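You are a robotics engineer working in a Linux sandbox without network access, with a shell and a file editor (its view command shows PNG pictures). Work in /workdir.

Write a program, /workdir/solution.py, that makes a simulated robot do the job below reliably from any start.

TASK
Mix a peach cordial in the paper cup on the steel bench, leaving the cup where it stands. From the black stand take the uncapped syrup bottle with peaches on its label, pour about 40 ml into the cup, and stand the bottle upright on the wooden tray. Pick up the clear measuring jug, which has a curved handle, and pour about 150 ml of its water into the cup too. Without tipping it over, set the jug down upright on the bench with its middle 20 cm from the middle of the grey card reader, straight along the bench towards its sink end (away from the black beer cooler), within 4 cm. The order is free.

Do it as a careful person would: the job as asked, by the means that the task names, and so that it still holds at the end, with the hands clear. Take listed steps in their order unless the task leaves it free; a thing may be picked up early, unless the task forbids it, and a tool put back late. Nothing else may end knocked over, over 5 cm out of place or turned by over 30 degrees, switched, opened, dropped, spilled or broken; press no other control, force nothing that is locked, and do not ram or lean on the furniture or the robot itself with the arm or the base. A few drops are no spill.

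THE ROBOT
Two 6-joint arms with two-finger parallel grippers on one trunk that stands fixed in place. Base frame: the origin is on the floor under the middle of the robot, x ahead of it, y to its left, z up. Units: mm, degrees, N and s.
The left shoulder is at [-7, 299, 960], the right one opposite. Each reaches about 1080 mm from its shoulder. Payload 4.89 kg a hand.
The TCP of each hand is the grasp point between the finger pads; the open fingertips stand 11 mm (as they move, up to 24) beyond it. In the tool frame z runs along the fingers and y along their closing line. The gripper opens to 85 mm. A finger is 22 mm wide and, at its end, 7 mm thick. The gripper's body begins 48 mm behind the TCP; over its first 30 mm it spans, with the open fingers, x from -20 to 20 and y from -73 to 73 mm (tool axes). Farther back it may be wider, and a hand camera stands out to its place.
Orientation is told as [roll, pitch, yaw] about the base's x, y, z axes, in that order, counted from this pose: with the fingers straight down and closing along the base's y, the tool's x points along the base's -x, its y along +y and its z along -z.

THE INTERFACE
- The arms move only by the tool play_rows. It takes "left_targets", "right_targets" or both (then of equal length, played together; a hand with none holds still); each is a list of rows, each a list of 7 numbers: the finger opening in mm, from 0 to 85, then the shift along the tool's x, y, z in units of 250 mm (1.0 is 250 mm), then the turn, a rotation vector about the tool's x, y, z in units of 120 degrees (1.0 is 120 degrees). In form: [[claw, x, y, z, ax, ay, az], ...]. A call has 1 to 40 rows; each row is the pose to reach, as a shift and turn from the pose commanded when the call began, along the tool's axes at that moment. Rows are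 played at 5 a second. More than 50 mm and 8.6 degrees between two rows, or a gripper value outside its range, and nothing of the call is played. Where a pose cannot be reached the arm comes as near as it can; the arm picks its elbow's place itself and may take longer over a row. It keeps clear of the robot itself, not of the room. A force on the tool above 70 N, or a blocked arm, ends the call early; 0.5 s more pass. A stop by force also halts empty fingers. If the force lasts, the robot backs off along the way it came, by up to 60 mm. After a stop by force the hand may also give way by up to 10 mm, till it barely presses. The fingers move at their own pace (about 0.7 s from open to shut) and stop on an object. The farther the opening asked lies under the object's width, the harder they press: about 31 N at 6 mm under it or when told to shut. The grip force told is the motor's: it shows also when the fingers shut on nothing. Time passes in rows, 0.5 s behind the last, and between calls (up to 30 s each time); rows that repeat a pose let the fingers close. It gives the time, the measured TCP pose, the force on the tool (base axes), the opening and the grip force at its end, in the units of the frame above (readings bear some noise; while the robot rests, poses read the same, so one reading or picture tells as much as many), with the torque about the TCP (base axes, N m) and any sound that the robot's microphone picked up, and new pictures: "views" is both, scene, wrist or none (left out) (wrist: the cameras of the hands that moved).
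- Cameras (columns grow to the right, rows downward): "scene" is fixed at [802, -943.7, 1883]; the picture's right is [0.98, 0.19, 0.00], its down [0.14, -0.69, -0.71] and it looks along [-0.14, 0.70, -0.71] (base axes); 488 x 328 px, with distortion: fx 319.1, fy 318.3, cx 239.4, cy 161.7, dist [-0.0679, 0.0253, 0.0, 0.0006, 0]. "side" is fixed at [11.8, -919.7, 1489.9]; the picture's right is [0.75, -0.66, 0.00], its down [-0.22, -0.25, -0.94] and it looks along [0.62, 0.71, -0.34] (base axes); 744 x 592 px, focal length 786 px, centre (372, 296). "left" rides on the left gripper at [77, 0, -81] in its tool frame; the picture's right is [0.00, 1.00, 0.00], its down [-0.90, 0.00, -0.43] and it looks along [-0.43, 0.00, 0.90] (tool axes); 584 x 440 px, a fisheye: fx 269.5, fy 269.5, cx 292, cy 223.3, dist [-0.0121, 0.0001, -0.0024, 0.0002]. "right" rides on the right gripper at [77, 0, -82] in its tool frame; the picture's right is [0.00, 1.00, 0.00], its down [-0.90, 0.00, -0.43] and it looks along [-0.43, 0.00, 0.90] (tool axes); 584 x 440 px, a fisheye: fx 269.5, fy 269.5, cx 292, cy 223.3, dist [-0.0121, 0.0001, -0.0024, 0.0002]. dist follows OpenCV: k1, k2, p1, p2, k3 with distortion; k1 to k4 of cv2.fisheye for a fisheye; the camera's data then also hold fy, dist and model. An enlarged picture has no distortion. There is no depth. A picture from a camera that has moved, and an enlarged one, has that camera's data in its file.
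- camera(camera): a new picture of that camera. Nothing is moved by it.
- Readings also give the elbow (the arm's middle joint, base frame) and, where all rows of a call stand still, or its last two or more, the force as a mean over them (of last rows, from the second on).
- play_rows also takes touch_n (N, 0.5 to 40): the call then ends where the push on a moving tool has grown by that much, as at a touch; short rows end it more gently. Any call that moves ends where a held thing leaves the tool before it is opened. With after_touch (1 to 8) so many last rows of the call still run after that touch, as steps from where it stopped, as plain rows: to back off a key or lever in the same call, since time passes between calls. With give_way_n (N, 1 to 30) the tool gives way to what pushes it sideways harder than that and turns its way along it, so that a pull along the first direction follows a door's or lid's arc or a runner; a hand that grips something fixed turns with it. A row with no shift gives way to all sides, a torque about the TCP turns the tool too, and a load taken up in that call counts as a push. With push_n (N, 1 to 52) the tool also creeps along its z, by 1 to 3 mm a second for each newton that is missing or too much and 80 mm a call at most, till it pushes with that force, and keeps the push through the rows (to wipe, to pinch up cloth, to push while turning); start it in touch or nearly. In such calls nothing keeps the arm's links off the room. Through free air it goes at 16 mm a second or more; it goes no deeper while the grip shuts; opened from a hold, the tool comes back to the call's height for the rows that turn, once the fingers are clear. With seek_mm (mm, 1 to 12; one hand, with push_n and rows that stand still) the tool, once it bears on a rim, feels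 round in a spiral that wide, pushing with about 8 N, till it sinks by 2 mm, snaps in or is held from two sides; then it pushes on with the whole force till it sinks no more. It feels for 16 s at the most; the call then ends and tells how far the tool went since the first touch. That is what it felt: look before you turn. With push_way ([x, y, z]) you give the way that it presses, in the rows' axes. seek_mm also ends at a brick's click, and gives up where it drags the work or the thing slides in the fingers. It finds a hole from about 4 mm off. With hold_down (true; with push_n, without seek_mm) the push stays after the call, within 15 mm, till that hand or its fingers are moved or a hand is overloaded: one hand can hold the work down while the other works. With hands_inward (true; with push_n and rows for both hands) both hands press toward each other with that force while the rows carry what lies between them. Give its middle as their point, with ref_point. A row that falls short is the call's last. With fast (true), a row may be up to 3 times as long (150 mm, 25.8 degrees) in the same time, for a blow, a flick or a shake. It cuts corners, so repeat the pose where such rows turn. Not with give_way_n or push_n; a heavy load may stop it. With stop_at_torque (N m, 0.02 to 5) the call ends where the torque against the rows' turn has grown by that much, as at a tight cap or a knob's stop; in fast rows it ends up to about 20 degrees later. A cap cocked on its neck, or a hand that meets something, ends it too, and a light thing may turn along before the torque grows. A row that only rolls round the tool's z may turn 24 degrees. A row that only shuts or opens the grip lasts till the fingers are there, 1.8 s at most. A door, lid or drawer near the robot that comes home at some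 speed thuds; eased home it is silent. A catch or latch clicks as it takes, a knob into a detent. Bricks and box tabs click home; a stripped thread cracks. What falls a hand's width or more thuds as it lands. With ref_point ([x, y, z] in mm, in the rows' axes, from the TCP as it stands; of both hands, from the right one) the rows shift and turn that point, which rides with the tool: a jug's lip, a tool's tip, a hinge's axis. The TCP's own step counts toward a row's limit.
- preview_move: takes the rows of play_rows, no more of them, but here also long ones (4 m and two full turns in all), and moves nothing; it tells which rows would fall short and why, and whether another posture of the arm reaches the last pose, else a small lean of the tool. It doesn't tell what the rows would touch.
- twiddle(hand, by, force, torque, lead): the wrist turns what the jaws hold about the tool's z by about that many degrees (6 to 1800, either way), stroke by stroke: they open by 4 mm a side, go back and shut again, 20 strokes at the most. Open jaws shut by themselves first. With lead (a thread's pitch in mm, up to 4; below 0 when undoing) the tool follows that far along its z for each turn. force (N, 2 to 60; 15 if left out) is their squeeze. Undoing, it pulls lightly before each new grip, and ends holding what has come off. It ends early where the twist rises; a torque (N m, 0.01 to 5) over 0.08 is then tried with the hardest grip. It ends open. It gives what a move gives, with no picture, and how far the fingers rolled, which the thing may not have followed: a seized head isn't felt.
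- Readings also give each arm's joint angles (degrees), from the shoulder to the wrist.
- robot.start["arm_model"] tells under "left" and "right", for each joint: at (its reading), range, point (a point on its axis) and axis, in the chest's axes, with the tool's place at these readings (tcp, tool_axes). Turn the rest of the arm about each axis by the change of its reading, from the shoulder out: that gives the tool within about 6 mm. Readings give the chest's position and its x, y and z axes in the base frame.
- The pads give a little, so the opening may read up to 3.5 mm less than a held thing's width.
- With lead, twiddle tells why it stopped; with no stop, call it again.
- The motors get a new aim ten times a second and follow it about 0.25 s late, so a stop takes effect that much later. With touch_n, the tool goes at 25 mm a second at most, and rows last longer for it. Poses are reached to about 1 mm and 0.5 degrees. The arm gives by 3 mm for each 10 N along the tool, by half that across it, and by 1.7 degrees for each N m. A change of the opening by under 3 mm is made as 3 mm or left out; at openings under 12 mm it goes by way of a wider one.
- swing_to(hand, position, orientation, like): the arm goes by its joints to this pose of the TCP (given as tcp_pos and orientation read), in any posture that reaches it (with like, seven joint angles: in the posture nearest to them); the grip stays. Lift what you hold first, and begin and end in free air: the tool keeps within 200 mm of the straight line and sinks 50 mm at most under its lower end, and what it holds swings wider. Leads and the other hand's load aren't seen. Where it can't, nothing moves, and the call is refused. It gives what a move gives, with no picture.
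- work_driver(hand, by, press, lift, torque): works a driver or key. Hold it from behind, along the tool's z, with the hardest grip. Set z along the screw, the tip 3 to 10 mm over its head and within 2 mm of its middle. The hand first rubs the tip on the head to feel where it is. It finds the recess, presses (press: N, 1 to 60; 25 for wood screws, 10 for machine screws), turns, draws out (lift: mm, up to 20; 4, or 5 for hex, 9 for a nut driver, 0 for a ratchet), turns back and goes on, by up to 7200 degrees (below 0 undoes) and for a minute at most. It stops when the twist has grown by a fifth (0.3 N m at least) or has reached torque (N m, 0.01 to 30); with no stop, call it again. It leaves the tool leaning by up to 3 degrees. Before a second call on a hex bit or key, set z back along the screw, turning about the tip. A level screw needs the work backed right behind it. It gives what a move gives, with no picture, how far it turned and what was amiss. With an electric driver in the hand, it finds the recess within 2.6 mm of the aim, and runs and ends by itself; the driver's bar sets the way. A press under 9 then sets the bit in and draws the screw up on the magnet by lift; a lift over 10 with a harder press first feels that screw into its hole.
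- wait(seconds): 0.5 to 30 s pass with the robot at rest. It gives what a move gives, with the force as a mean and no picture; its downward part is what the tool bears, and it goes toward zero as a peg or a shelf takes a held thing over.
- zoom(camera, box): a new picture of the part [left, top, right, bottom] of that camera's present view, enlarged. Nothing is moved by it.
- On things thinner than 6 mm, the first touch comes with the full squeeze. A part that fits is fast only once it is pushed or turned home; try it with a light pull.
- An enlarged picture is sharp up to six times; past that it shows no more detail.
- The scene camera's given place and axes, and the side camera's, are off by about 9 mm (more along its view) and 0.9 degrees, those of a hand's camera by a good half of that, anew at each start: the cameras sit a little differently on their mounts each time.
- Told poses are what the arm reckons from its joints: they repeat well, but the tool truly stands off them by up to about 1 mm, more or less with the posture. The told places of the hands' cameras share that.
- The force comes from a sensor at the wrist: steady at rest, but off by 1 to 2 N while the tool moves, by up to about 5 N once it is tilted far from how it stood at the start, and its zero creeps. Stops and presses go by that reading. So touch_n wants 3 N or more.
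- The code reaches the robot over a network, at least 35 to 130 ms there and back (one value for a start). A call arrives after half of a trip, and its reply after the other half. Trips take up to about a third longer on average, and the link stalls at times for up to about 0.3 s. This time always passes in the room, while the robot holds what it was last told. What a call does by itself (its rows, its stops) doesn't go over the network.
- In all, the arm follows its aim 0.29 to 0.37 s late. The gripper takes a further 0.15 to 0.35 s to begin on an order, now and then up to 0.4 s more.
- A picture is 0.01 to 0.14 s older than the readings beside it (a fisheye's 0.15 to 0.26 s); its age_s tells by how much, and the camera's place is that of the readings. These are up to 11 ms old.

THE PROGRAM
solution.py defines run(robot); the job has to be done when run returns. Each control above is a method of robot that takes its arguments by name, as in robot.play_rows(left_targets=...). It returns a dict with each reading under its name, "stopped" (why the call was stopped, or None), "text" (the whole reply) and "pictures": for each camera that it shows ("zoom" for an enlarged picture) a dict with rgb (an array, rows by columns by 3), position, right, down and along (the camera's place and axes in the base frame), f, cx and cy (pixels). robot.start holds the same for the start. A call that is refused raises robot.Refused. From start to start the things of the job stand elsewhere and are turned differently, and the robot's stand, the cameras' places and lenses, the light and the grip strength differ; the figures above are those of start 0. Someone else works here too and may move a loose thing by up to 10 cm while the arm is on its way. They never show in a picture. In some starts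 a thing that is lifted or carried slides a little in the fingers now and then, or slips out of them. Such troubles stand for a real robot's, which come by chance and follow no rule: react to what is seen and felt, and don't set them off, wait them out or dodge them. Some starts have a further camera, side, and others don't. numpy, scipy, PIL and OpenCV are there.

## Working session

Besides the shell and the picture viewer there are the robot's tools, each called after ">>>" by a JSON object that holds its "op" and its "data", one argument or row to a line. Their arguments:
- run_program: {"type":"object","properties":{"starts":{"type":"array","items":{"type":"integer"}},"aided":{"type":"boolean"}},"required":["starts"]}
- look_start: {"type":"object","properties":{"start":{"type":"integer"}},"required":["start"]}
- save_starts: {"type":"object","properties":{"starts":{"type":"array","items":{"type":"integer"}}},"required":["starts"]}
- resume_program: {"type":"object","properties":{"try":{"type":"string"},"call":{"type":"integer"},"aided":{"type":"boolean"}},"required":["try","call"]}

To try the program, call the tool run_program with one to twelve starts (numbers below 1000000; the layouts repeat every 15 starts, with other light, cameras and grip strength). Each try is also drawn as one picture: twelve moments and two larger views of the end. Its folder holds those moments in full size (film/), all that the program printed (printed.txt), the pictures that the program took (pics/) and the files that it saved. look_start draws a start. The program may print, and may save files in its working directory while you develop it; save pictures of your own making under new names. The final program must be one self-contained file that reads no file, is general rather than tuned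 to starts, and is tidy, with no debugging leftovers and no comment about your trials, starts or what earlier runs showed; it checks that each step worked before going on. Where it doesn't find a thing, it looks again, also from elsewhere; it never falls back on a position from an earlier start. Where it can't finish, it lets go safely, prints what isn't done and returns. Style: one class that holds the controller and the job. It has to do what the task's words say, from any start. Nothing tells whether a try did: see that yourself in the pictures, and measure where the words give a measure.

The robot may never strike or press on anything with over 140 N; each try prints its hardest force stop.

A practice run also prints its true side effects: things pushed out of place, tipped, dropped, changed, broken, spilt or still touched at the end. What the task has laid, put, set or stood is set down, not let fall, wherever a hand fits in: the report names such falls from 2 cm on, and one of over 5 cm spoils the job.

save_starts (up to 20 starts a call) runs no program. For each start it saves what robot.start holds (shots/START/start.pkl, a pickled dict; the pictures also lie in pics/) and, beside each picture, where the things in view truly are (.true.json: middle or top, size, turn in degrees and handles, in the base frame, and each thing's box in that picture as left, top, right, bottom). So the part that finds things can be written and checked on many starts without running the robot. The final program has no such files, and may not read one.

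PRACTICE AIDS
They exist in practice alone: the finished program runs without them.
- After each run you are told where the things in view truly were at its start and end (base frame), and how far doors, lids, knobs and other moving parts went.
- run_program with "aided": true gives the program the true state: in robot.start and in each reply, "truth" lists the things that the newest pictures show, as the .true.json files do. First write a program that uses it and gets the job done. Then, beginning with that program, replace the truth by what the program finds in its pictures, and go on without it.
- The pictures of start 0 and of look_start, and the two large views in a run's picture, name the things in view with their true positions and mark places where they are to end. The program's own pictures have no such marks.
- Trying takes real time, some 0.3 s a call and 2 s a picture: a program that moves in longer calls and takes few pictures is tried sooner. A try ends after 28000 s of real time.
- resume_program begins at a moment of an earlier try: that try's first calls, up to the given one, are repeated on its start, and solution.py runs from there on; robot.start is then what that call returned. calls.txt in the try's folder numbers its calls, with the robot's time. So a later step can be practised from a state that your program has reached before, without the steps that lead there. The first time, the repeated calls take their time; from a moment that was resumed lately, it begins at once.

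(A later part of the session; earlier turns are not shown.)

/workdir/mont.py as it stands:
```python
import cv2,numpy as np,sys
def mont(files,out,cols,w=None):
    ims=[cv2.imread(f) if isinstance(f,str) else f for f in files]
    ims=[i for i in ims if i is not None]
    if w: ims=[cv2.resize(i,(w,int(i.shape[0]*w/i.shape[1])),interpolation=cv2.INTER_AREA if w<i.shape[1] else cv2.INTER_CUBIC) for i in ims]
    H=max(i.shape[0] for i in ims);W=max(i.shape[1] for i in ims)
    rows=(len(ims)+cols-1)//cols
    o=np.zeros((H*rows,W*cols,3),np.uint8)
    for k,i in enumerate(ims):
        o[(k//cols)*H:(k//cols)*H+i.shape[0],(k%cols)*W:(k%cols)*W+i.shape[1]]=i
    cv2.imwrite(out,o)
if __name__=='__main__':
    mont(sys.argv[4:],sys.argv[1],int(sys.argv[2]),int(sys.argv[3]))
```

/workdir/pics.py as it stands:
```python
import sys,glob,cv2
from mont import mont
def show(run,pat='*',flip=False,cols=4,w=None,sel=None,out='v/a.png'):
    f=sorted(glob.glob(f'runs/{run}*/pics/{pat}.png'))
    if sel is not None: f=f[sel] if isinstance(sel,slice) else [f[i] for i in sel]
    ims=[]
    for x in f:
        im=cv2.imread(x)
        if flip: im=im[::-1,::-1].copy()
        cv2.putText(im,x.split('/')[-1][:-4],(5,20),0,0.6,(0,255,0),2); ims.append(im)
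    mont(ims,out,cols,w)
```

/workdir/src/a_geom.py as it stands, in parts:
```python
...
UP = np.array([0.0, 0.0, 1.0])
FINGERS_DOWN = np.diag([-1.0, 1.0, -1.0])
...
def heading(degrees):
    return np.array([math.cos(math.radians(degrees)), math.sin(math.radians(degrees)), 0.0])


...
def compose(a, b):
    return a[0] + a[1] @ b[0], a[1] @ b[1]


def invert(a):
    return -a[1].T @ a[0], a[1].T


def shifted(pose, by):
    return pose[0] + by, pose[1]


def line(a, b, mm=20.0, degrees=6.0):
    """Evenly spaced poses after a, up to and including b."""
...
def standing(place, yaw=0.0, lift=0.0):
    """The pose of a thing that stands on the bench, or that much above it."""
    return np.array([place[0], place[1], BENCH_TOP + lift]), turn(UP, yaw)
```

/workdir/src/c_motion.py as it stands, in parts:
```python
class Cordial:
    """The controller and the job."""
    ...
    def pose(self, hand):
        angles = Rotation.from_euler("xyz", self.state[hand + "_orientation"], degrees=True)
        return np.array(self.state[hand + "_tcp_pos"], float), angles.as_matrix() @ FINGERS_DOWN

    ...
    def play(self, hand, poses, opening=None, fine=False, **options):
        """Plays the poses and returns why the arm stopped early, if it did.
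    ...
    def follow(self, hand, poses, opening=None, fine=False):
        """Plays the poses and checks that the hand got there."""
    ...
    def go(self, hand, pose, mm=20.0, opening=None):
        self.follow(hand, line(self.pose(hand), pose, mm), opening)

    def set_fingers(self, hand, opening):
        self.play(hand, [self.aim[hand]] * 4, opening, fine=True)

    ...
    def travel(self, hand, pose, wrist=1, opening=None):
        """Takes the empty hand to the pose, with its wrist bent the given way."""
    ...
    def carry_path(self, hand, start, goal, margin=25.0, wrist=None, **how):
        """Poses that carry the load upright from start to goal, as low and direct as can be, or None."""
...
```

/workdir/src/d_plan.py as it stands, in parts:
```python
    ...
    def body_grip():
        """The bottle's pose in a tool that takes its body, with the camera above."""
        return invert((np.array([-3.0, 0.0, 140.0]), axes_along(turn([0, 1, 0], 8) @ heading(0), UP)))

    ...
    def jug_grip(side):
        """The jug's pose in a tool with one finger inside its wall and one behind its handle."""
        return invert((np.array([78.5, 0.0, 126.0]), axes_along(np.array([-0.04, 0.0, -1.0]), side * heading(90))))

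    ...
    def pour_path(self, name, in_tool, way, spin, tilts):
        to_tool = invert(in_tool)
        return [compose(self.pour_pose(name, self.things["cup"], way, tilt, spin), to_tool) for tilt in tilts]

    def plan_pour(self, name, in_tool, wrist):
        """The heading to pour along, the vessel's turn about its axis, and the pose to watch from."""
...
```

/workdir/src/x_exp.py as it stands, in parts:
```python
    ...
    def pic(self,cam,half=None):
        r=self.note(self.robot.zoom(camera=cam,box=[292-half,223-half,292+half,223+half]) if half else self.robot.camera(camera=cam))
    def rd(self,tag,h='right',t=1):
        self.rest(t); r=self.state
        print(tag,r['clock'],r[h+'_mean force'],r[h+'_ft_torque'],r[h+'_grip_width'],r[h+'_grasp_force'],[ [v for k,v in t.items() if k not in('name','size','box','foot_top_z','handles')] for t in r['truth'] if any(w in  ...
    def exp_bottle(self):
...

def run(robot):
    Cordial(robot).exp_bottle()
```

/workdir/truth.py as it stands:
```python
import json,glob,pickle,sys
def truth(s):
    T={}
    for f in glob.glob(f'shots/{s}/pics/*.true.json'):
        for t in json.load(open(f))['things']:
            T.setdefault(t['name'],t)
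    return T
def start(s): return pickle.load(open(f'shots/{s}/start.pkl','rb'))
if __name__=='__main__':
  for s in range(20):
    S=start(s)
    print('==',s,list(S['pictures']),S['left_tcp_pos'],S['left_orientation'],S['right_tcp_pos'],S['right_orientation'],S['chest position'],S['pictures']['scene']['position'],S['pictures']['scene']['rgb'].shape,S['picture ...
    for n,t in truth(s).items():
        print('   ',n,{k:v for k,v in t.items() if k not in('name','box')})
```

>>> {"op": "run_program", "data": {
  "starts": [0],
  "aided": true
}}

```text
start 0: the program ran to its end; ended at 135 s after 104 calls; force stops 0; side effects: syrup peach is still touched; picture: runs/008_start0/film.png
truly, at the start (base frame, mm): peach syrup bottle middle [766.0, 381.0, 1058.0], turned -48.0 degrees; paper cup middle [699.0, 121.0, 956.0], turned 103.0 degrees; serving tray top [960.0, -475.0, 909.0], turned -90.0 degrees; measuring jug middle [590.0, -212.0, 972.0], turned 4.0 degrees; steel work bench top [770.0, -510.0, 900.0], turned -90.0 degrees
truly, at the end (base frame, mm): peach syrup bottle middle [627.0, 207.0, 1103.0], turned -64.0 degrees; paper cup middle [699.0, 121.0, 956.0], turned 103.0 degrees; serving tray top [960.0, -475.0, 909.0], turned -90.0 degrees; measuring jug middle [590.0, -212.0, 972.0], turned 4.0 degrees; steel work bench top [770.0, -510.0, 900.0], turned -90.0 degrees; tall beer glass middle [688.0, 401.0, 979.0], turned 75.0 degrees; strawberry syrup bottle middle [851.0, 382.0, 1058.0], turned -28.0 degrees; card reader one key middle [673.0, -71.0, 934.0], slid to -0.0 (shut 0.0, open 2.0); card reader four key middle [657.0, -71.0, 931.0], slid to -0.0 (shut 0.0, open 2.0); card reader two key middle [673.0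, -88.0, 934.0], slid to -0.0 (shut 0.0, open 2.0); syrup bottle cap middle [851.0, 382.0, 1206.0], turned -28.0 degrees; card reader seven key middle [641.0, -71.0, 928.0], slid to -0.0 (shut 0.0, open 2.0); card reader five key middle [657.0, -88.0, 931.0], slid to -0.0 (shut 0.0, open 2.0); card reader cancel key middle [624.0, -71.0, 925.0], slid to -0.0 (shut 0.0, open 2.0); card reader three key middle [673.0, -104.0, 934.0], slid to -0.0 (shut 0.0, open 2.0); card reader eight key middle [641.0, -88.0, 928.0], slid to -0.0 (shut 0.0, open 2.0)
truly, parts that move: chilled water tap handle turns from 0 (shut) to 48 (open) degrees: 0 at the start, 0 to 0 on the way, 0 at the end; beer tap handle turns from 0 (shut) to 48 (open) degrees: 0 at the start, 0 to 0 on the way, 0 at the end; water stop cock turns from -90 (shut) to 0 (open) degrees: 0 at the start, 0 to 0 on the way, 0 at the end; card reader one key slides from 0 (shut) to 2 (open) mm: -0 at the start, -0 to -0 on the way, -0 at the end; card reader four key slides from 0 (shut) to 2 (open) mm: -0 at the start, -0 to -0 on the way, -0 at the end; card reader seven key slides from 0 (shut) to 2 (open) mm: -0 at the start, -0 to -0 on the way, -0 at the end; water flow lever turns from 0 (shut) to 90 (open) degrees: 80 at the start, 80 to 80 on the way, 80 at the end; card reader two key slides from 0 (shut) to 2 (open) mm: -0 at the start, -0 to -0 on the way, -0 at the end
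8, -0.45, -0.07] 74.5 30.9 [[[861.0, 60.0, 1083.0], -79.0, 0], [[699.0, 121.0, 956.0], 103.0, 0]]
91 83.5 [0.49, 0.54, -9.61] [0.1, -0.37, 0.02] 74.5 30.4 [[[590.0, 252.0, 1050.0], -143.0, 91], [[699.0, 121.0, 956.0], 103.0, 0]]
92 86.1 [1.02, 1.59, -10.47] [0.22, -0.45, -0.03] 74.5 30.5 [[[590.0, 252.0, 1053.0], -147.0, 92], [[699.0, 121.0, 956.0], 103.0, 0]]
93 88.6 [0.61, 0.72, -9.01] [0.1, -0.33, -0.01] 74.5 30.4 [[[591.0, 252.0, 1056.0], -151.0, 93], [[699.0, 121.0, 956.0], 103.0, 0]]
94 91.3 [0.48, 1.07, -9.42] [0.17, -0.37, -0.06] 74.5 30.6 [[[591.0, 251.0, 1058.0], -156.0, 94], [[699.0, 121.0, 956.0], 103.0, 0]]
95 93.9 [0.68, 1.1, -9.94] [0.22, -0.41, -0.06] 74.5 30.4 [[[591.0, 251.0, 1061.0], -159.0, 95], [[699.0, 121.0, 956.0], 103.0, 0]]
96 96.5 [0.3, 1.46, -9.61] [0.18, -0.35, -0.12] 74.5 31.1 [[[591.0, 250.0, 1064.0], -163.0, 96], [[699.0, 121.0, 956.0], 103.0, 0]]
97 99.2 [0.55, 0.62, -9.61] [0.15, -0.33, 0.0] 74.5 31.3 [[[592.0, 251.0, 1067.0], -166.0, 97], [[699.0, 121.0, 956.0], 103.0, 0]]
98 101.8 [0.5, 0.97, -9.07] [0.17, -0.32, -0.04] 74.5 30.7 [[[593.0, 250.0, 1069.0], -169.0, 98], [[699.0, 121.0, 956.0], 103.0, 0]]
99 104.6 [1.05, 0.73, -9.09] [0.16, -0.33, 0.05] 74.5 30.7 [[[593.0, 250.0, 1072.0], -172.0, 99], [[699.0, 121.0, 956.0], 103.0, 0]]
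100 107.2 [0.68, 1.8, -9.47] [0.23, -0.39, -0.06] 74.5 31.8 [[[593.0, 249.0, 1075.0], -175.0, 100], [[699.0, 121.0, 956.0], 103.0, 0]]
101 109.8 [0.71, 1.13, -8.69] [0.16, -0.33, -0.02] 74.5 30.6 [[[594.0, 248.0, 1078.0], -178.0, 101], [[699.0, 121.0, 956.0], 103.0, 0]]
102 112.4 [0.8, 1.13, -8.52] [0.14, -0.32, -0.02] 74.5 30.8 [[[594.0, 248.0, 1080.0], 180.0, 102], [[699.0, 121.0, 956.0], 103.0, 0]]
103 115.0 [0.74, 1.21, -8.61] [0.15, -0.32, -0.06] 74.5 31.0 [[[594.0, 247.0, 1083.0], 178.0, 103], [[699.0, 121.0, 956.0], 103.0, 0]]
104 117.6 [0.12, 1.26, -8.52] [0.18, -0.36, -0.11] 74.5 30.6 [[[595.0, 247.0, 1086.0], 176.0, 104], [[699.0, 121.0, 956.0], 103.0, 0]]
105 120.2 [0.51, 0.42, -8.4] [0.18, -0.36, 0.02] 74.5 30.6 [[[596.0, 246.0, 1088.0], 174.0, 105], [[699.0, 121.0, 956.0], 103.0, 0]]
106 122.8 [0.19, 0.95, -8.3] [0.17, -0.32, -0.1] 74.5 30.7 [[[596.0, 246.0, 1091.0], 172.0, 106], [[699.0, 121.0, 956.0], 103.0, 0]]
107 125.4 [-0.25, 1.13, -8.05] [0.14, -0.32, -0.14] 74.5 30.9 [[[597.0, 245.0, 1094.0], 170.0, 107], [[699.0, 121.0, 956.0], 103.0, 0]]
back 135.0 [-0.16, 0.6, -7.89] [0.14, -0.29, -0.03] 74.5 30.8 [[[627.0, 207.0, 1103.0], -64.0, 1], [[699.0, 121.0, 956.0], 103.0, 0]]
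```

```bash
cd /workdir; python3 - <<'E'
from pics import *
show('008','*zoom',w=380,cols=5,sel=[0,2,6,10,12,14,15,16,17,18,19,20,21,22,24,26,28,30,34,35])
E
```

```text
(no output)
```

View /workdir/v/a.png

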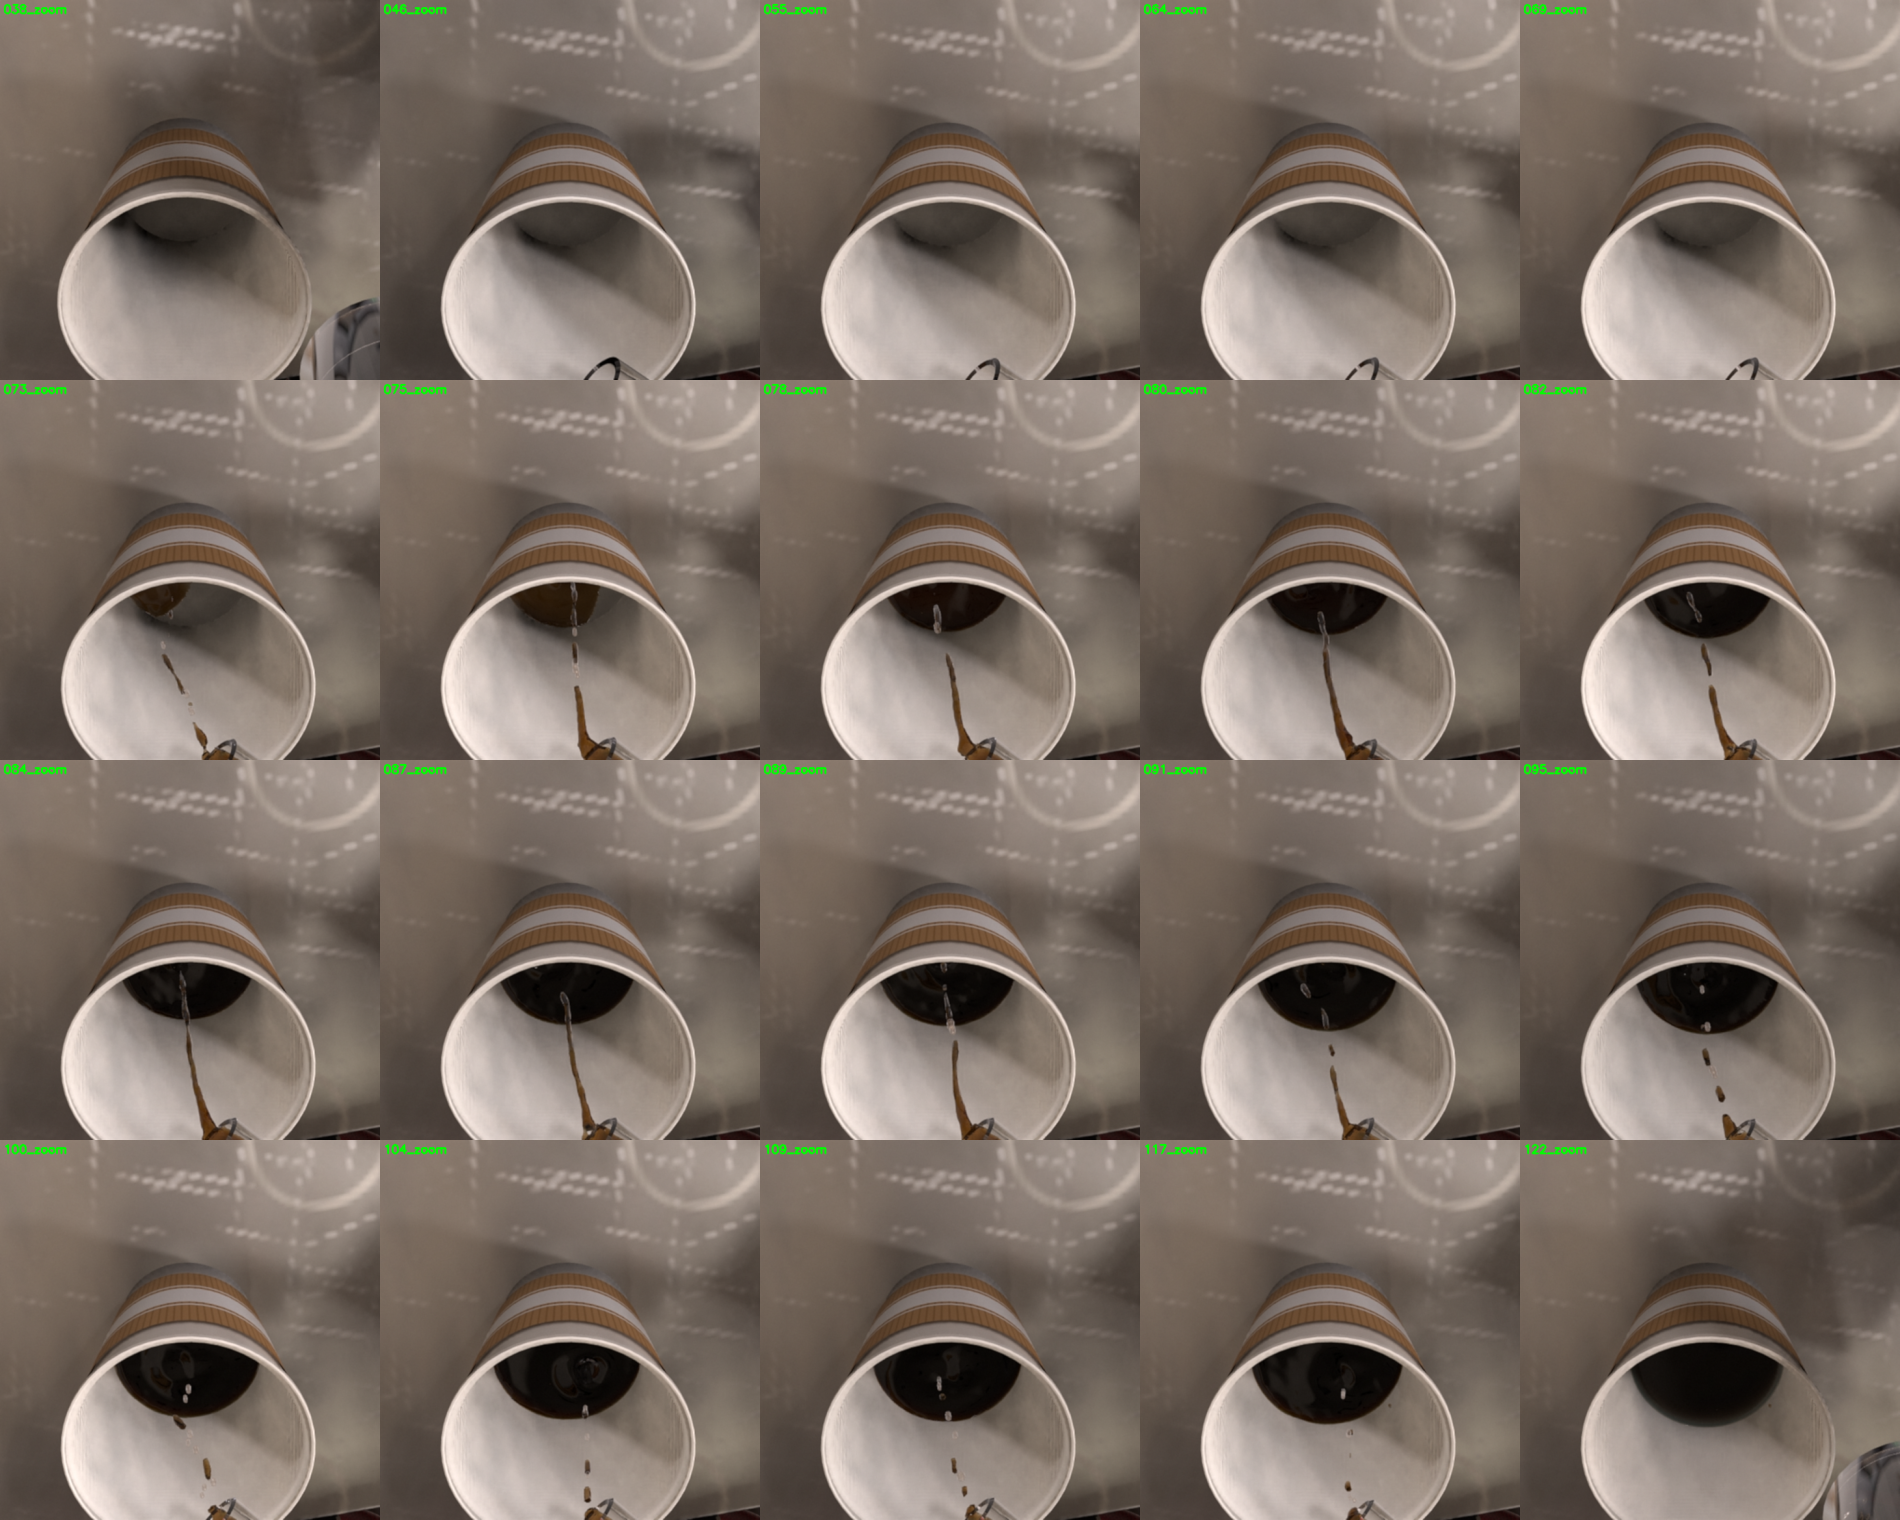

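```bash
cd /workdir; python3 - <<'E'
s=open('src/x_exp.py').read()
s=s.replace("def run(robot):\n    Cordial(robot).exp_bottle()","""    def exp_jug(self):
        self.watch=['jug']
        self.opening['right']=0
        self.travel('left',(np.array([300,300,1330.]),FINGERS_DOWN),opening=85)
        g=self.body_grip(); self.held['right']=('bottle',g); del self.things['bottle']
        b=standing([900,-450],0,9); down=compose(b,invert(g))
        self.follow('right',self.carry_path('right',self.pose('right'),shifted(down,90*UP)))
        self.go('right',shifted(down,15*UP),10)
        print(self.play('right',line(self.pose('right'),shifted(down,-8*UP),3),touch_n=4)); print(self.pose('right')[0]-down[0])
        self.set_fingers('right',85); del self.held['right']; self.things['bottle']=b
        self.go('right',shifted(self.pose('right'),-70*heading(0)+30*UP))
        g=self.jug_grip(1); grasp=compose(self.things['jug'],invert(g)); pre=shifted(grasp,90*UP)
        self.travel('right',pre,1,opening=72); self.rd('pre'); self.pic('right')
        self.go('right',grasp,10); self.rd('at'); self.pic('right'); self.set_fingers('right',0); self.rd('shut'); self.pic('right')
        self.held['right']=('jug',g); del self.things['jug']
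        up=shifted(grasp,25*UP); self.go('right',up,5); self.rd('up'); self.pic('right')
        way,spin,watch=self.plan_pour('jug',g,1); print(way,spin,watch[0])
        P=lambda t:self.pour_path('jug',g,way,spin,t)
        self.follow('right',self.carry_path('right',up,P([0])[0]))
        self.travel('left',watch); self.rd('watch'); self.pic('left',60); self.pic('left')
        self.follow('right',P(range(0,55,3))); self.pic('right'); self.pic('left')
        for a in range(56,73,2):
            self.follow('right',P([a-1,a]),fine=True); self.pic('left',60); self.rd(a,t=2); self.pic('left',60)
        self.pic('right')
        self.follow('right',P(range(70,-1,-3))); self.rd('back'); self.pic('left',60); self.pic('right')

def run(robot):
    robot.start['truth']=TT
    Cordial(robot).exp_jug()""")
import json
from truth import truth
s+="\nTT="+repr([t for n,t in truth(0).items()])+"\n"
open('src/x_exp2.py','w').write(s)
E
(cd src; cat a_geom.py c_motion.py d_plan.py x_exp2.py > ../solution.py); tail -3 runs/008_start0/calls.txt
```

```text
102 135.0 s wait
103 135.1 s zoom
104 135.2 s camera
```

>>> {"op": "resume_program", "data": {
  "try": "008_start0",
  "call": 102,
  "aided": true
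}}

```text
start 0: the program crashed; ended at 139 s after 1 calls; force stops 0; side effects: syrup peach is still touched; picture: runs/009_start0/film.png
truly, at the start (base frame, mm): peach syrup bottle middle [766.0, 381.0, 1058.0], turned -48.0 degrees; paper cup middle [699.0, 121.0, 956.0], turned 103.0 degrees; serving tray top [960.0, -475.0, 909.0], turned -90.0 degrees; measuring jug middle [590.0, -212.0, 972.0], turned 4.0 degrees; steel work bench top [770.0, -510.0, 900.0], turned -90.0 degrees
truly, at the end (base frame, mm): peach syrup bottle middle [627.0, 207.0, 1103.0], turned -63.0 degrees; paper cup middle [699.0, 121.0, 956.0], turned 103.0 degrees; serving tray top [960.0, -475.0, 909.0], turned -90.0 degrees; measuring jug middle [590.0, -212.0, 972.0], turned 4.0 degrees; steel work bench top [770.0, -510.0, 900.0], turned -90.0 degrees; tall beer glass middle [688.0, 401.0, 979.0], turned 75.0 degrees; strawberry syrup bottle middle [851.0, 382.0, 1058.0], turned -28.0 degrees; syrup bottle cap middle [851.0, 382.0, 1206.0], turned -28.0 degrees; card reader four key middle [657.0, -71.0, 931.0], slid to -0.0 (shut 0.0, open 2.0); card reader seven key middle [641.0, -71.0, 928.0], slid to -0.0 (shut 0.0, open 2.0); card reader one key middle [673.0, -71.0, 934.0], slid to -0.0 (shut 0.0, open 2.0); card reader middle [698.0, -88.0, 926.0], turned -90.0 degrees; chilled water tap handle middle [553.0, 548.0, 1339.0], turned to 0.0 degrees (shut 0.0, open 48.0); water flow lever middle [585.0, 513.0, 1274.0], turned to 80.0 degrees (shut 0.0, open 90.0); faceted tumbler middle [546.0, 551.0, 1021.0], turned -80.0 degrees; lemon syrup bottle middle [936.0, 379.0, 1058.0], turned -40.0 degrees
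truly, parts that move: chilled water tap handle turns from 0 (shut) to 48 (open) degrees: 0 at the start, 0 to 0 on the way, 0 at the end; beer tap handle turns from 0 (shut) to 48 (open) degrees: 0 at the start, 0 to 0 on the way, 0 at the end; water stop cock turns from -90 (shut) to 0 (open) degrees: 0 at the start, 0 to 0 on the way, 0 at the end; card reader one key slides from 0 (shut) to 2 (open) mm: -0 at the start, -0 to -0 on the way, -0 at the end; card reader four key slides from 0 (shut) to 2 (open) mm: -0 at the start, -0 to -0 on the way, -0 at the end; card reader seven key slides from 0 (shut) to 2 (open) mm: -0 at the start, -0 to -0 on the way, -0 at the end; water flow lever turns from 0 (shut) to 90 (open) degrees: 80 at the start, 80 to 80 on the way, 80 at the end
Traceback (most recent call last):
  File "solution.py", line 647, in run
    Cordial(robot).exp_jug()
    ~~~~~~~~~~~~~~~~~~~~~~^^
  File "solution.py", line 625, in exp_jug
    self.follow('right',self.carry_path('right',self.pose('right'),shifted(down,90*UP)))
    ~~~~~~~~~~~^^^^^^^^^^^^^^^^^^^^^^^^^^^^^^^^^^^^^^^^^^^^^^^^^^^^^^^^^^^^^^^^^^^^^^^^^
  File "solution.py", line 322, in follow
    stopped = self.play(hand, poses, opening, fine)
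  File "solution.py", line 308, in play
    for first in range(0, len(poses), 40):
                          ~~~^^^^^^^
TypeError: object of type 'NoneType' has no len()
```

```bash
cd /workdir; ls; ls runs; cat src/a_geom.py
```

```text
__pycache__
fake.py
geo.py
kin.py
lib0.py
mont.py
pics
pics.py
runs
shots
solution.py
src
start0
truth.py
v
002_start0
003_start0
004_start0
005_start0
006_start0
007_start0
008_start0
009_start0
"""Mixes a peach cordial: syrup from the bottle and water from the jug go into the paper cup.

The right hand pours while the left hand's camera reads the level in the cup. Every move is
checked beforehand against a model of the room and of the things found on the bench.
Units are mm, ml, degrees and N; a pose is (position, axes) in the base frame.
"""
import itertools
import math
import warnings

import cv2
import numpy as np
from scipy import ndimage
from scipy.optimize import least_squares, minimize
from scipy.spatial.transform import Rotation

UP = np.array([0.0, 0.0, 1.0])
FINGERS_DOWN = np.diag([-1.0, 1.0, -1.0])
OTHER = {"left": "right", "right": "left"}

# The arms: link lengths, joint ranges and the hand camera's mount.
SHOULDER = np.array([60.0, -420.0, 960.0])
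UPPER_ARM, FOREARM, WRIST_SIDE, WRIST_STEP, TOOL_LENGTH = 425.0, 392.0, 134.0, 100.0, 242.0
JOINT_RANGE = np.array([[-167, 167], [-92, 109], [12, 160], [-62, 269], [-167, 167], [-171, 171.0]])
MIRROR = {"left": np.array([1.0, -1.0, 1.0]), "right": np.ones(3)}
CAMERA_PLACE = np.array([77.0, 0.0, -81.5])
CAMERA_AXES = np.array([[0.0, -0.9025, -0.4308], [1.0, 0.0, 0.0], [0.0, -0.4308, 0.9025]])

# The furniture as boxes (x0, x1, y0, y1, z0, z1), from the bench's front corner at the cooler end.
BENCH_TOP = 900.0
FURNITURE = {
    "bench": (0, 720, -1500, 0, 0, 900),
    "stand": (215, 740, 115, 600, 0, 900),
    "wall": (690, 900, -1500, 900, 0, 2500),
    "stop cock": (640, 720, -155, -85, 900, 1090),
    "shelf": (462, 720, -1500, -317, 1392, 1425),
    "glasses": (510, 720, -1500, -330, 1425, 1620),
    "bracket": (500, 720, -455, -420, 1335, 1400),
    "bracket foot": (580, 720, -455, -420, 1225, 1400),
    "cooler": (228, 720, 228, 600, 900, 1850),
    "cooler handle": (360, 485, 200, 230, 1130, 1220),
    "other bottles": (383, 660, 122, 205, 900, 1230),
    "beer glass": (228, 288, 151, 211, 900, 1060),
    "taps": (85, 230, 280, 520, 1150, 1490),
    "drip tray": (60, 230, 240, 520, 900, 1075),
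    "keg": (-200, 215, 15, 600, 0, 900),
    "counter": (-900, 720, 600, 1200, 0, 1500),
    "plate": (15, 225, -995, -785, 900, 925),
    "sponge": (330, 720, -1500, -900, 900, 955),
    "spray": (575, 720, -1020, -895, 900, 1180),
    "grill": (380, 720, -1500, -1120, 900, 1120),
    "bottle cap": (540, 595, -95, -42, 900, 930),
}
TRUNK = [(-130, 180, -510, 510, 0, 805), (-135, -50, -45, 65, 0, 1900)]

# The things, each in its own frame: z up from its foot, the jug's x towards its handle.
CUP_HEIGHT, CUP_RADIUS = 112.0, 44.5
JUG_HEIGHT, JUG_RADIUS, JUG_SPOUT, JUG_HANDLE = 145.0, 59.3, 73.0, 100.0
BOTTLE_HEIGHT, BOTTLE_RADIUS, NECK_RADIUS = 316.0, 38.0, 14.0
READER_HALF, TRAY_HALF, TRAY_FLOOR = (88.0, 41.0), (164.0, 119.0), 9.0


class Trouble(Exception):
    """A step can't be done or didn't work."""


class Dropped(Trouble):
    """What a hand held has left its fingers."""


def unit(v):
    v = np.asarray(v, float)
    return v / np.linalg.norm(v, axis=-1, keepdims=True)


def turn(axis, degrees):
    return Rotation.from_rotvec(unit(axis) * math.radians(degrees)).as_matrix()


def heading(degrees):
    return np.array([math.cos(math.radians(degrees)), math.sin(math.radians(degrees)), 0.0])


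def bearing(v):
    return math.degrees(math.atan2(v[1], v[0]))


def wrap(degrees):
    return (degrees + 180.0) % 360.0 - 180.0


def axes_along(z, x):
    """Axes with the given z and an x as near as can be to the given one."""
    z = unit(z)
    x = unit(x - z * np.dot(x, z))
    return np.column_stack([x, np.cross(z, x), z])


def angle_between(a, b):
    return math.degrees(Rotation.from_matrix(a.T @ b).magnitude())


def compose(a, b):
    return a[0] + a[1] @ b[0], a[1] @ b[1]


def invert(a):
    return -a[1].T @ a[0], a[1].T


def shifted(pose, by):
    return pose[0] + by, pose[1]


def line(a, b, mm=20.0, degrees=6.0):
    """Evenly spaced poses after a, up to and including b."""
    spin = Rotation.from_matrix(a[1].T @ b[1]).as_rotvec()
    n = math.ceil(max(1, np.linalg.norm(b[0] - a[0]) / mm, math.degrees(np.linalg.norm(spin)) / degrees))
    parts = np.arange(1, n + 1) / n
    turns = Rotation.from_rotvec(np.outer(parts, spin)).as_matrix()
    return [(a[0] + (b[0] - a[0]) * s, a[1] @ r) for s, r in zip(parts, turns)]


def camera_pose(eye, target, roll):
    """The tool pose that has its camera at eye, looking at target; roll 0 puts the fingers above."""
    along = unit(target - eye)
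    down = turn(along, roll) @ axes_along(along, UP + [0.01, 0, 0])[:, 0]
    axes = np.column_stack([np.cross(down, along), down, along]) @ CAMERA_AXES.T
    return eye - axes @ CAMERA_PLACE, axes


def rowdot(a, b):
    return np.sum(a * b, axis=-1)


def forward(hand, joints):
    """TCP positions, tool axes and the arm's corner points for an array of joint angles."""
    q = np.radians(np.atleast_2d(joints))[:, :, None]
    zero = np.zeros_like(q[:, 0])
    ahead = np.hstack([np.cos(q[:, 0]), np.sin(q[:, 0]), zero])
    side = np.cross(UP, ahead)
    pitch = q[:, 1] + q[:, 2] - q[:, 3]
    step = ahead * np.cos(pitch) - UP * np.sin(pitch)
    z = side * np.cos(q[:, 4]) - np.cross(step, side) * np.sin(q[:, 4])
    x = -step * np.cos(q[:, 5]) - np.cross(z, step) * np.sin(q[:, 5])
    elbow = SHOULDER + UPPER_ARM * (ahead * np.sin(q[:, 1]) + UP * np.cos(q[:, 1]))
    wrist = elbow + FOREARM * (ahead * np.sin(q[:, 1] + q[:, 2]) + UP * np.cos(q[:, 1] + q[:, 2]))
    beside = WRIST_SIDE * side
    centre = wrist + beside + WRIST_STEP * step
    m = MIRROR[hand]
    corners = np.stack([SHOULDER + beside, elbow + beside, elbow, wrist, wrist + beside, centre], 1) * m
    x, z = x * m, z * m
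    return corners[:, -1] + TOOL_LENGTH * z, np.stack([x, np.cross(z, x), z], 2), corners


def inverse(hand, poses, wrist):
    """Joint angles that run through the poses, or None; wrist is the sign of the fifth joint."""
    m = MIRROR[hand]
    axes = np.array([pose[1] for pose in poses])
    x, z = axes[:, :, 0] * m, axes[:, :, 2] * m
    centre = np.array([pose[0] for pose in poses]) * m - TOOL_LENGTH * z - SHOULDER
    out = np.hypot(centre[:, 0], centre[:, 1])
    if out.min() < 200:
        return None
    q1 = np.arctan2(centre[:, 1], centre[:, 0]) - np.arcsin(WRIST_SIDE / out)
    ahead = np.column_stack([np.cos(q1), np.sin(q1), 0 * q1])
    side = np.cross(UP, ahead)
    q5 = wrist * np.arccos(np.clip(rowdot(z, side), -1, 1))
    if np.abs(np.sin(q5)).min() < 0.22:
        return None
    pitch = np.arctan2(-wrist * rowdot(z, ahead), -wrist * z[:, 2])
    step = ahead * np.cos(pitch)[:, None] - np.outer(np.sin(pitch), UP)
    q6 = np.arctan2(-rowdot(x, np.cross(z, step)), -rowdot(x, step))
    far = rowdot(centre - WRIST_STEP * step, ahead)
    high = centre[:, 2] - WRIST_STEP * step[:, 2]
    bend = (far ** 2 + high ** 2 - UPPER_ARM ** 2 - FOREARM ** 2) / (2 * UPPER_ARM * FOREARM)
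    if np.abs(bend).max() > 1:
        return None
    q3 = np.arccos(bend)
    q2 = np.arctan2(far, high) - np.arctan2(FOREARM * np.sin(q3), UPPER_ARM + FOREARM * bend)
    q = np.degrees(np.column_stack([q1, q2, q3, q2 + q3 - pitch, q5, q6]))
    q[:, 3] = (q[:, 3] + 76) % 360 - 76
    if (q < JOINT_RANGE[:, 0]).any() or (q > JOINT_RANGE[:, 1]).any():
        return None
    return q if len(q) == 1 or np.abs(np.diff(q, axis=0)).max() < 30 else None


def finger_spheres(opening):
    half = opening / 2
    finger = [(half + 4, 8, 13), (half + 9, -14, 16), (half * 0.8 + 20, -38, 19), (half * 0.55 + 30, -62, 21)]
    return np.array([(0, side * y, z, r) for side in (-1, 1) for y, z, r in finger], float)


HAND_SPHERES = np.array([(0, 0, -72, 27), (0, 0, -110, 42), (0, 0, -150, 42), (0, 0, -195, 45), (0, 0, -242, 52),
                         (0, 0, -265, 45), (-43, 0, -105, 23), (82, 0, -97, 22), (55, 0, -110, 14)], float)
# Spheres along the links: first corner, second corner, part of the way, radius.
LINK_SPHERES = np.array([(0, 1, s, 60) for s in np.linspace(0, 1.05, 7)] + [(1, 2, s, 64) for s in (0.5, 1.05)]
                        + [(2, 3, s, 47) for s in np.linspace(0.15, 1, 8)]
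                        + [(3, 4, s, 48) for s in (-0.12, 0.35, 0.7, 1.0)]
                        + [(4, 5, s, 48) for s in (-0.2, 0.5)])


def arm_spheres(hand, joints, in_tool):
    """Centres (poses by spheres by 3) and radii of spheres that cover the arm and those in its tool."""
    tcp, axes, corners = forward(hand, joints)
    a, b = corners[:, LINK_SPHERES[:, 0].astype(int)], corners[:, LINK_SPHERES[:, 1].astype(int)]
    in_tool = np.vstack([HAND_SPHERES, in_tool])
    held = tcp[:, None] + in_tool[:, :3] @ axes.transpose(0, 2, 1)
    return np.hstack([a + (b - a) * LINK_SPHERES[:, 2:3], held]), np.r_[LINK_SPHERES[:, 3], in_tool[:, 3]]


def box_distance(points, boxes):
    """How far each point is from the nearest box (x0, x1, y0, y1, z0, z1); below 0 inside one."""
    boxes = np.asarray(boxes, float)
    gap = np.maximum(boxes[:, ::2] - points[..., None, :], points[..., None, :] - boxes[:, 1::2])
    outside = np.sqrt(np.sum(np.maximum(gap, 0) ** 2, axis=-1))
    return (outside + np.minimum(gap.max(axis=-1), 0)).min(axis=-1)


def post_distance(points, place, radius, top):
    """How far each point is from an upright cylinder."""
    aside = np.hypot(points[..., 0] - place[0], points[..., 1] - place[1]) - radius
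    above = points[..., 2] - top
    return np.hypot(np.maximum(aside, 0), np.maximum(above, 0)) + np.minimum(np.maximum(aside, above), 0)


def ring(count, radius, z, size):
    return [(*(radius * heading(360 * i / count))[:2], z, size) for i in range(count)]


LOAD_SPHERES = {
    "bottle": np.array(ring(6, 26, 13, 14) + [(0, 0, z, 40) for z in range(45, 200, 30)]
                       + [(0, 0, 228, 27), (0, 0, 260, 16), (0, 0, 285, 15), (0, 0, 305, 14)], float),
    "jug": np.array(ring(8, 38, 14, 15) + ring(10, 52, 137, 9) + [(0, 0, 54, 54), (0, 0, 92, 56), (-67, 0, 140, 6)]
                    + [(94, 0, z, 13) for z in (45, 70, 95, 125)], float),
}


def thing_distance(name, pose, points):
    """How far each point is from a thing that stands at pose."""
    p = (points - pose[0]) @ pose[1]
    if name == "cup":
        return post_distance(p, (0, 0), CUP_RADIUS + 1, CUP_HEIGHT)
    if name == "bottle":
        return np.minimum(post_distance(p, (0, 0), BOTTLE_RADIUS + 1, 225), post_distance(p, (0, 0), 18, BOTTLE_HEIGHT))
    if name == "jug":
        parts = [((0, 0), JUG_RADIUS + 1), ((-60, 0), 14), ((70, 0), 14), ((90, 0), 14)]
        return np.min([post_distance(p, at, radius, JUG_HEIGHT) for at, radius in parts], axis=0)
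    if name == "reader":
        x, y = READER_HALF
        return box_distance(p, [(-x, x, -y, y, -50, 54)])
    x, y = TRAY_HALF
    return box_distance(p, [(-x, x, -y, y, -50, 52), (-x, 14 - x, -y, y, -50, 76), (x - 14, x, -y, y, -50, 76)])


def standing(place, yaw=0.0, lift=0.0):
    """The pose of a thing that stands on the bench, or that much above it."""
    return np.array([place[0], place[1], BENCH_TOP + lift]), turn(UP, yaw)
```

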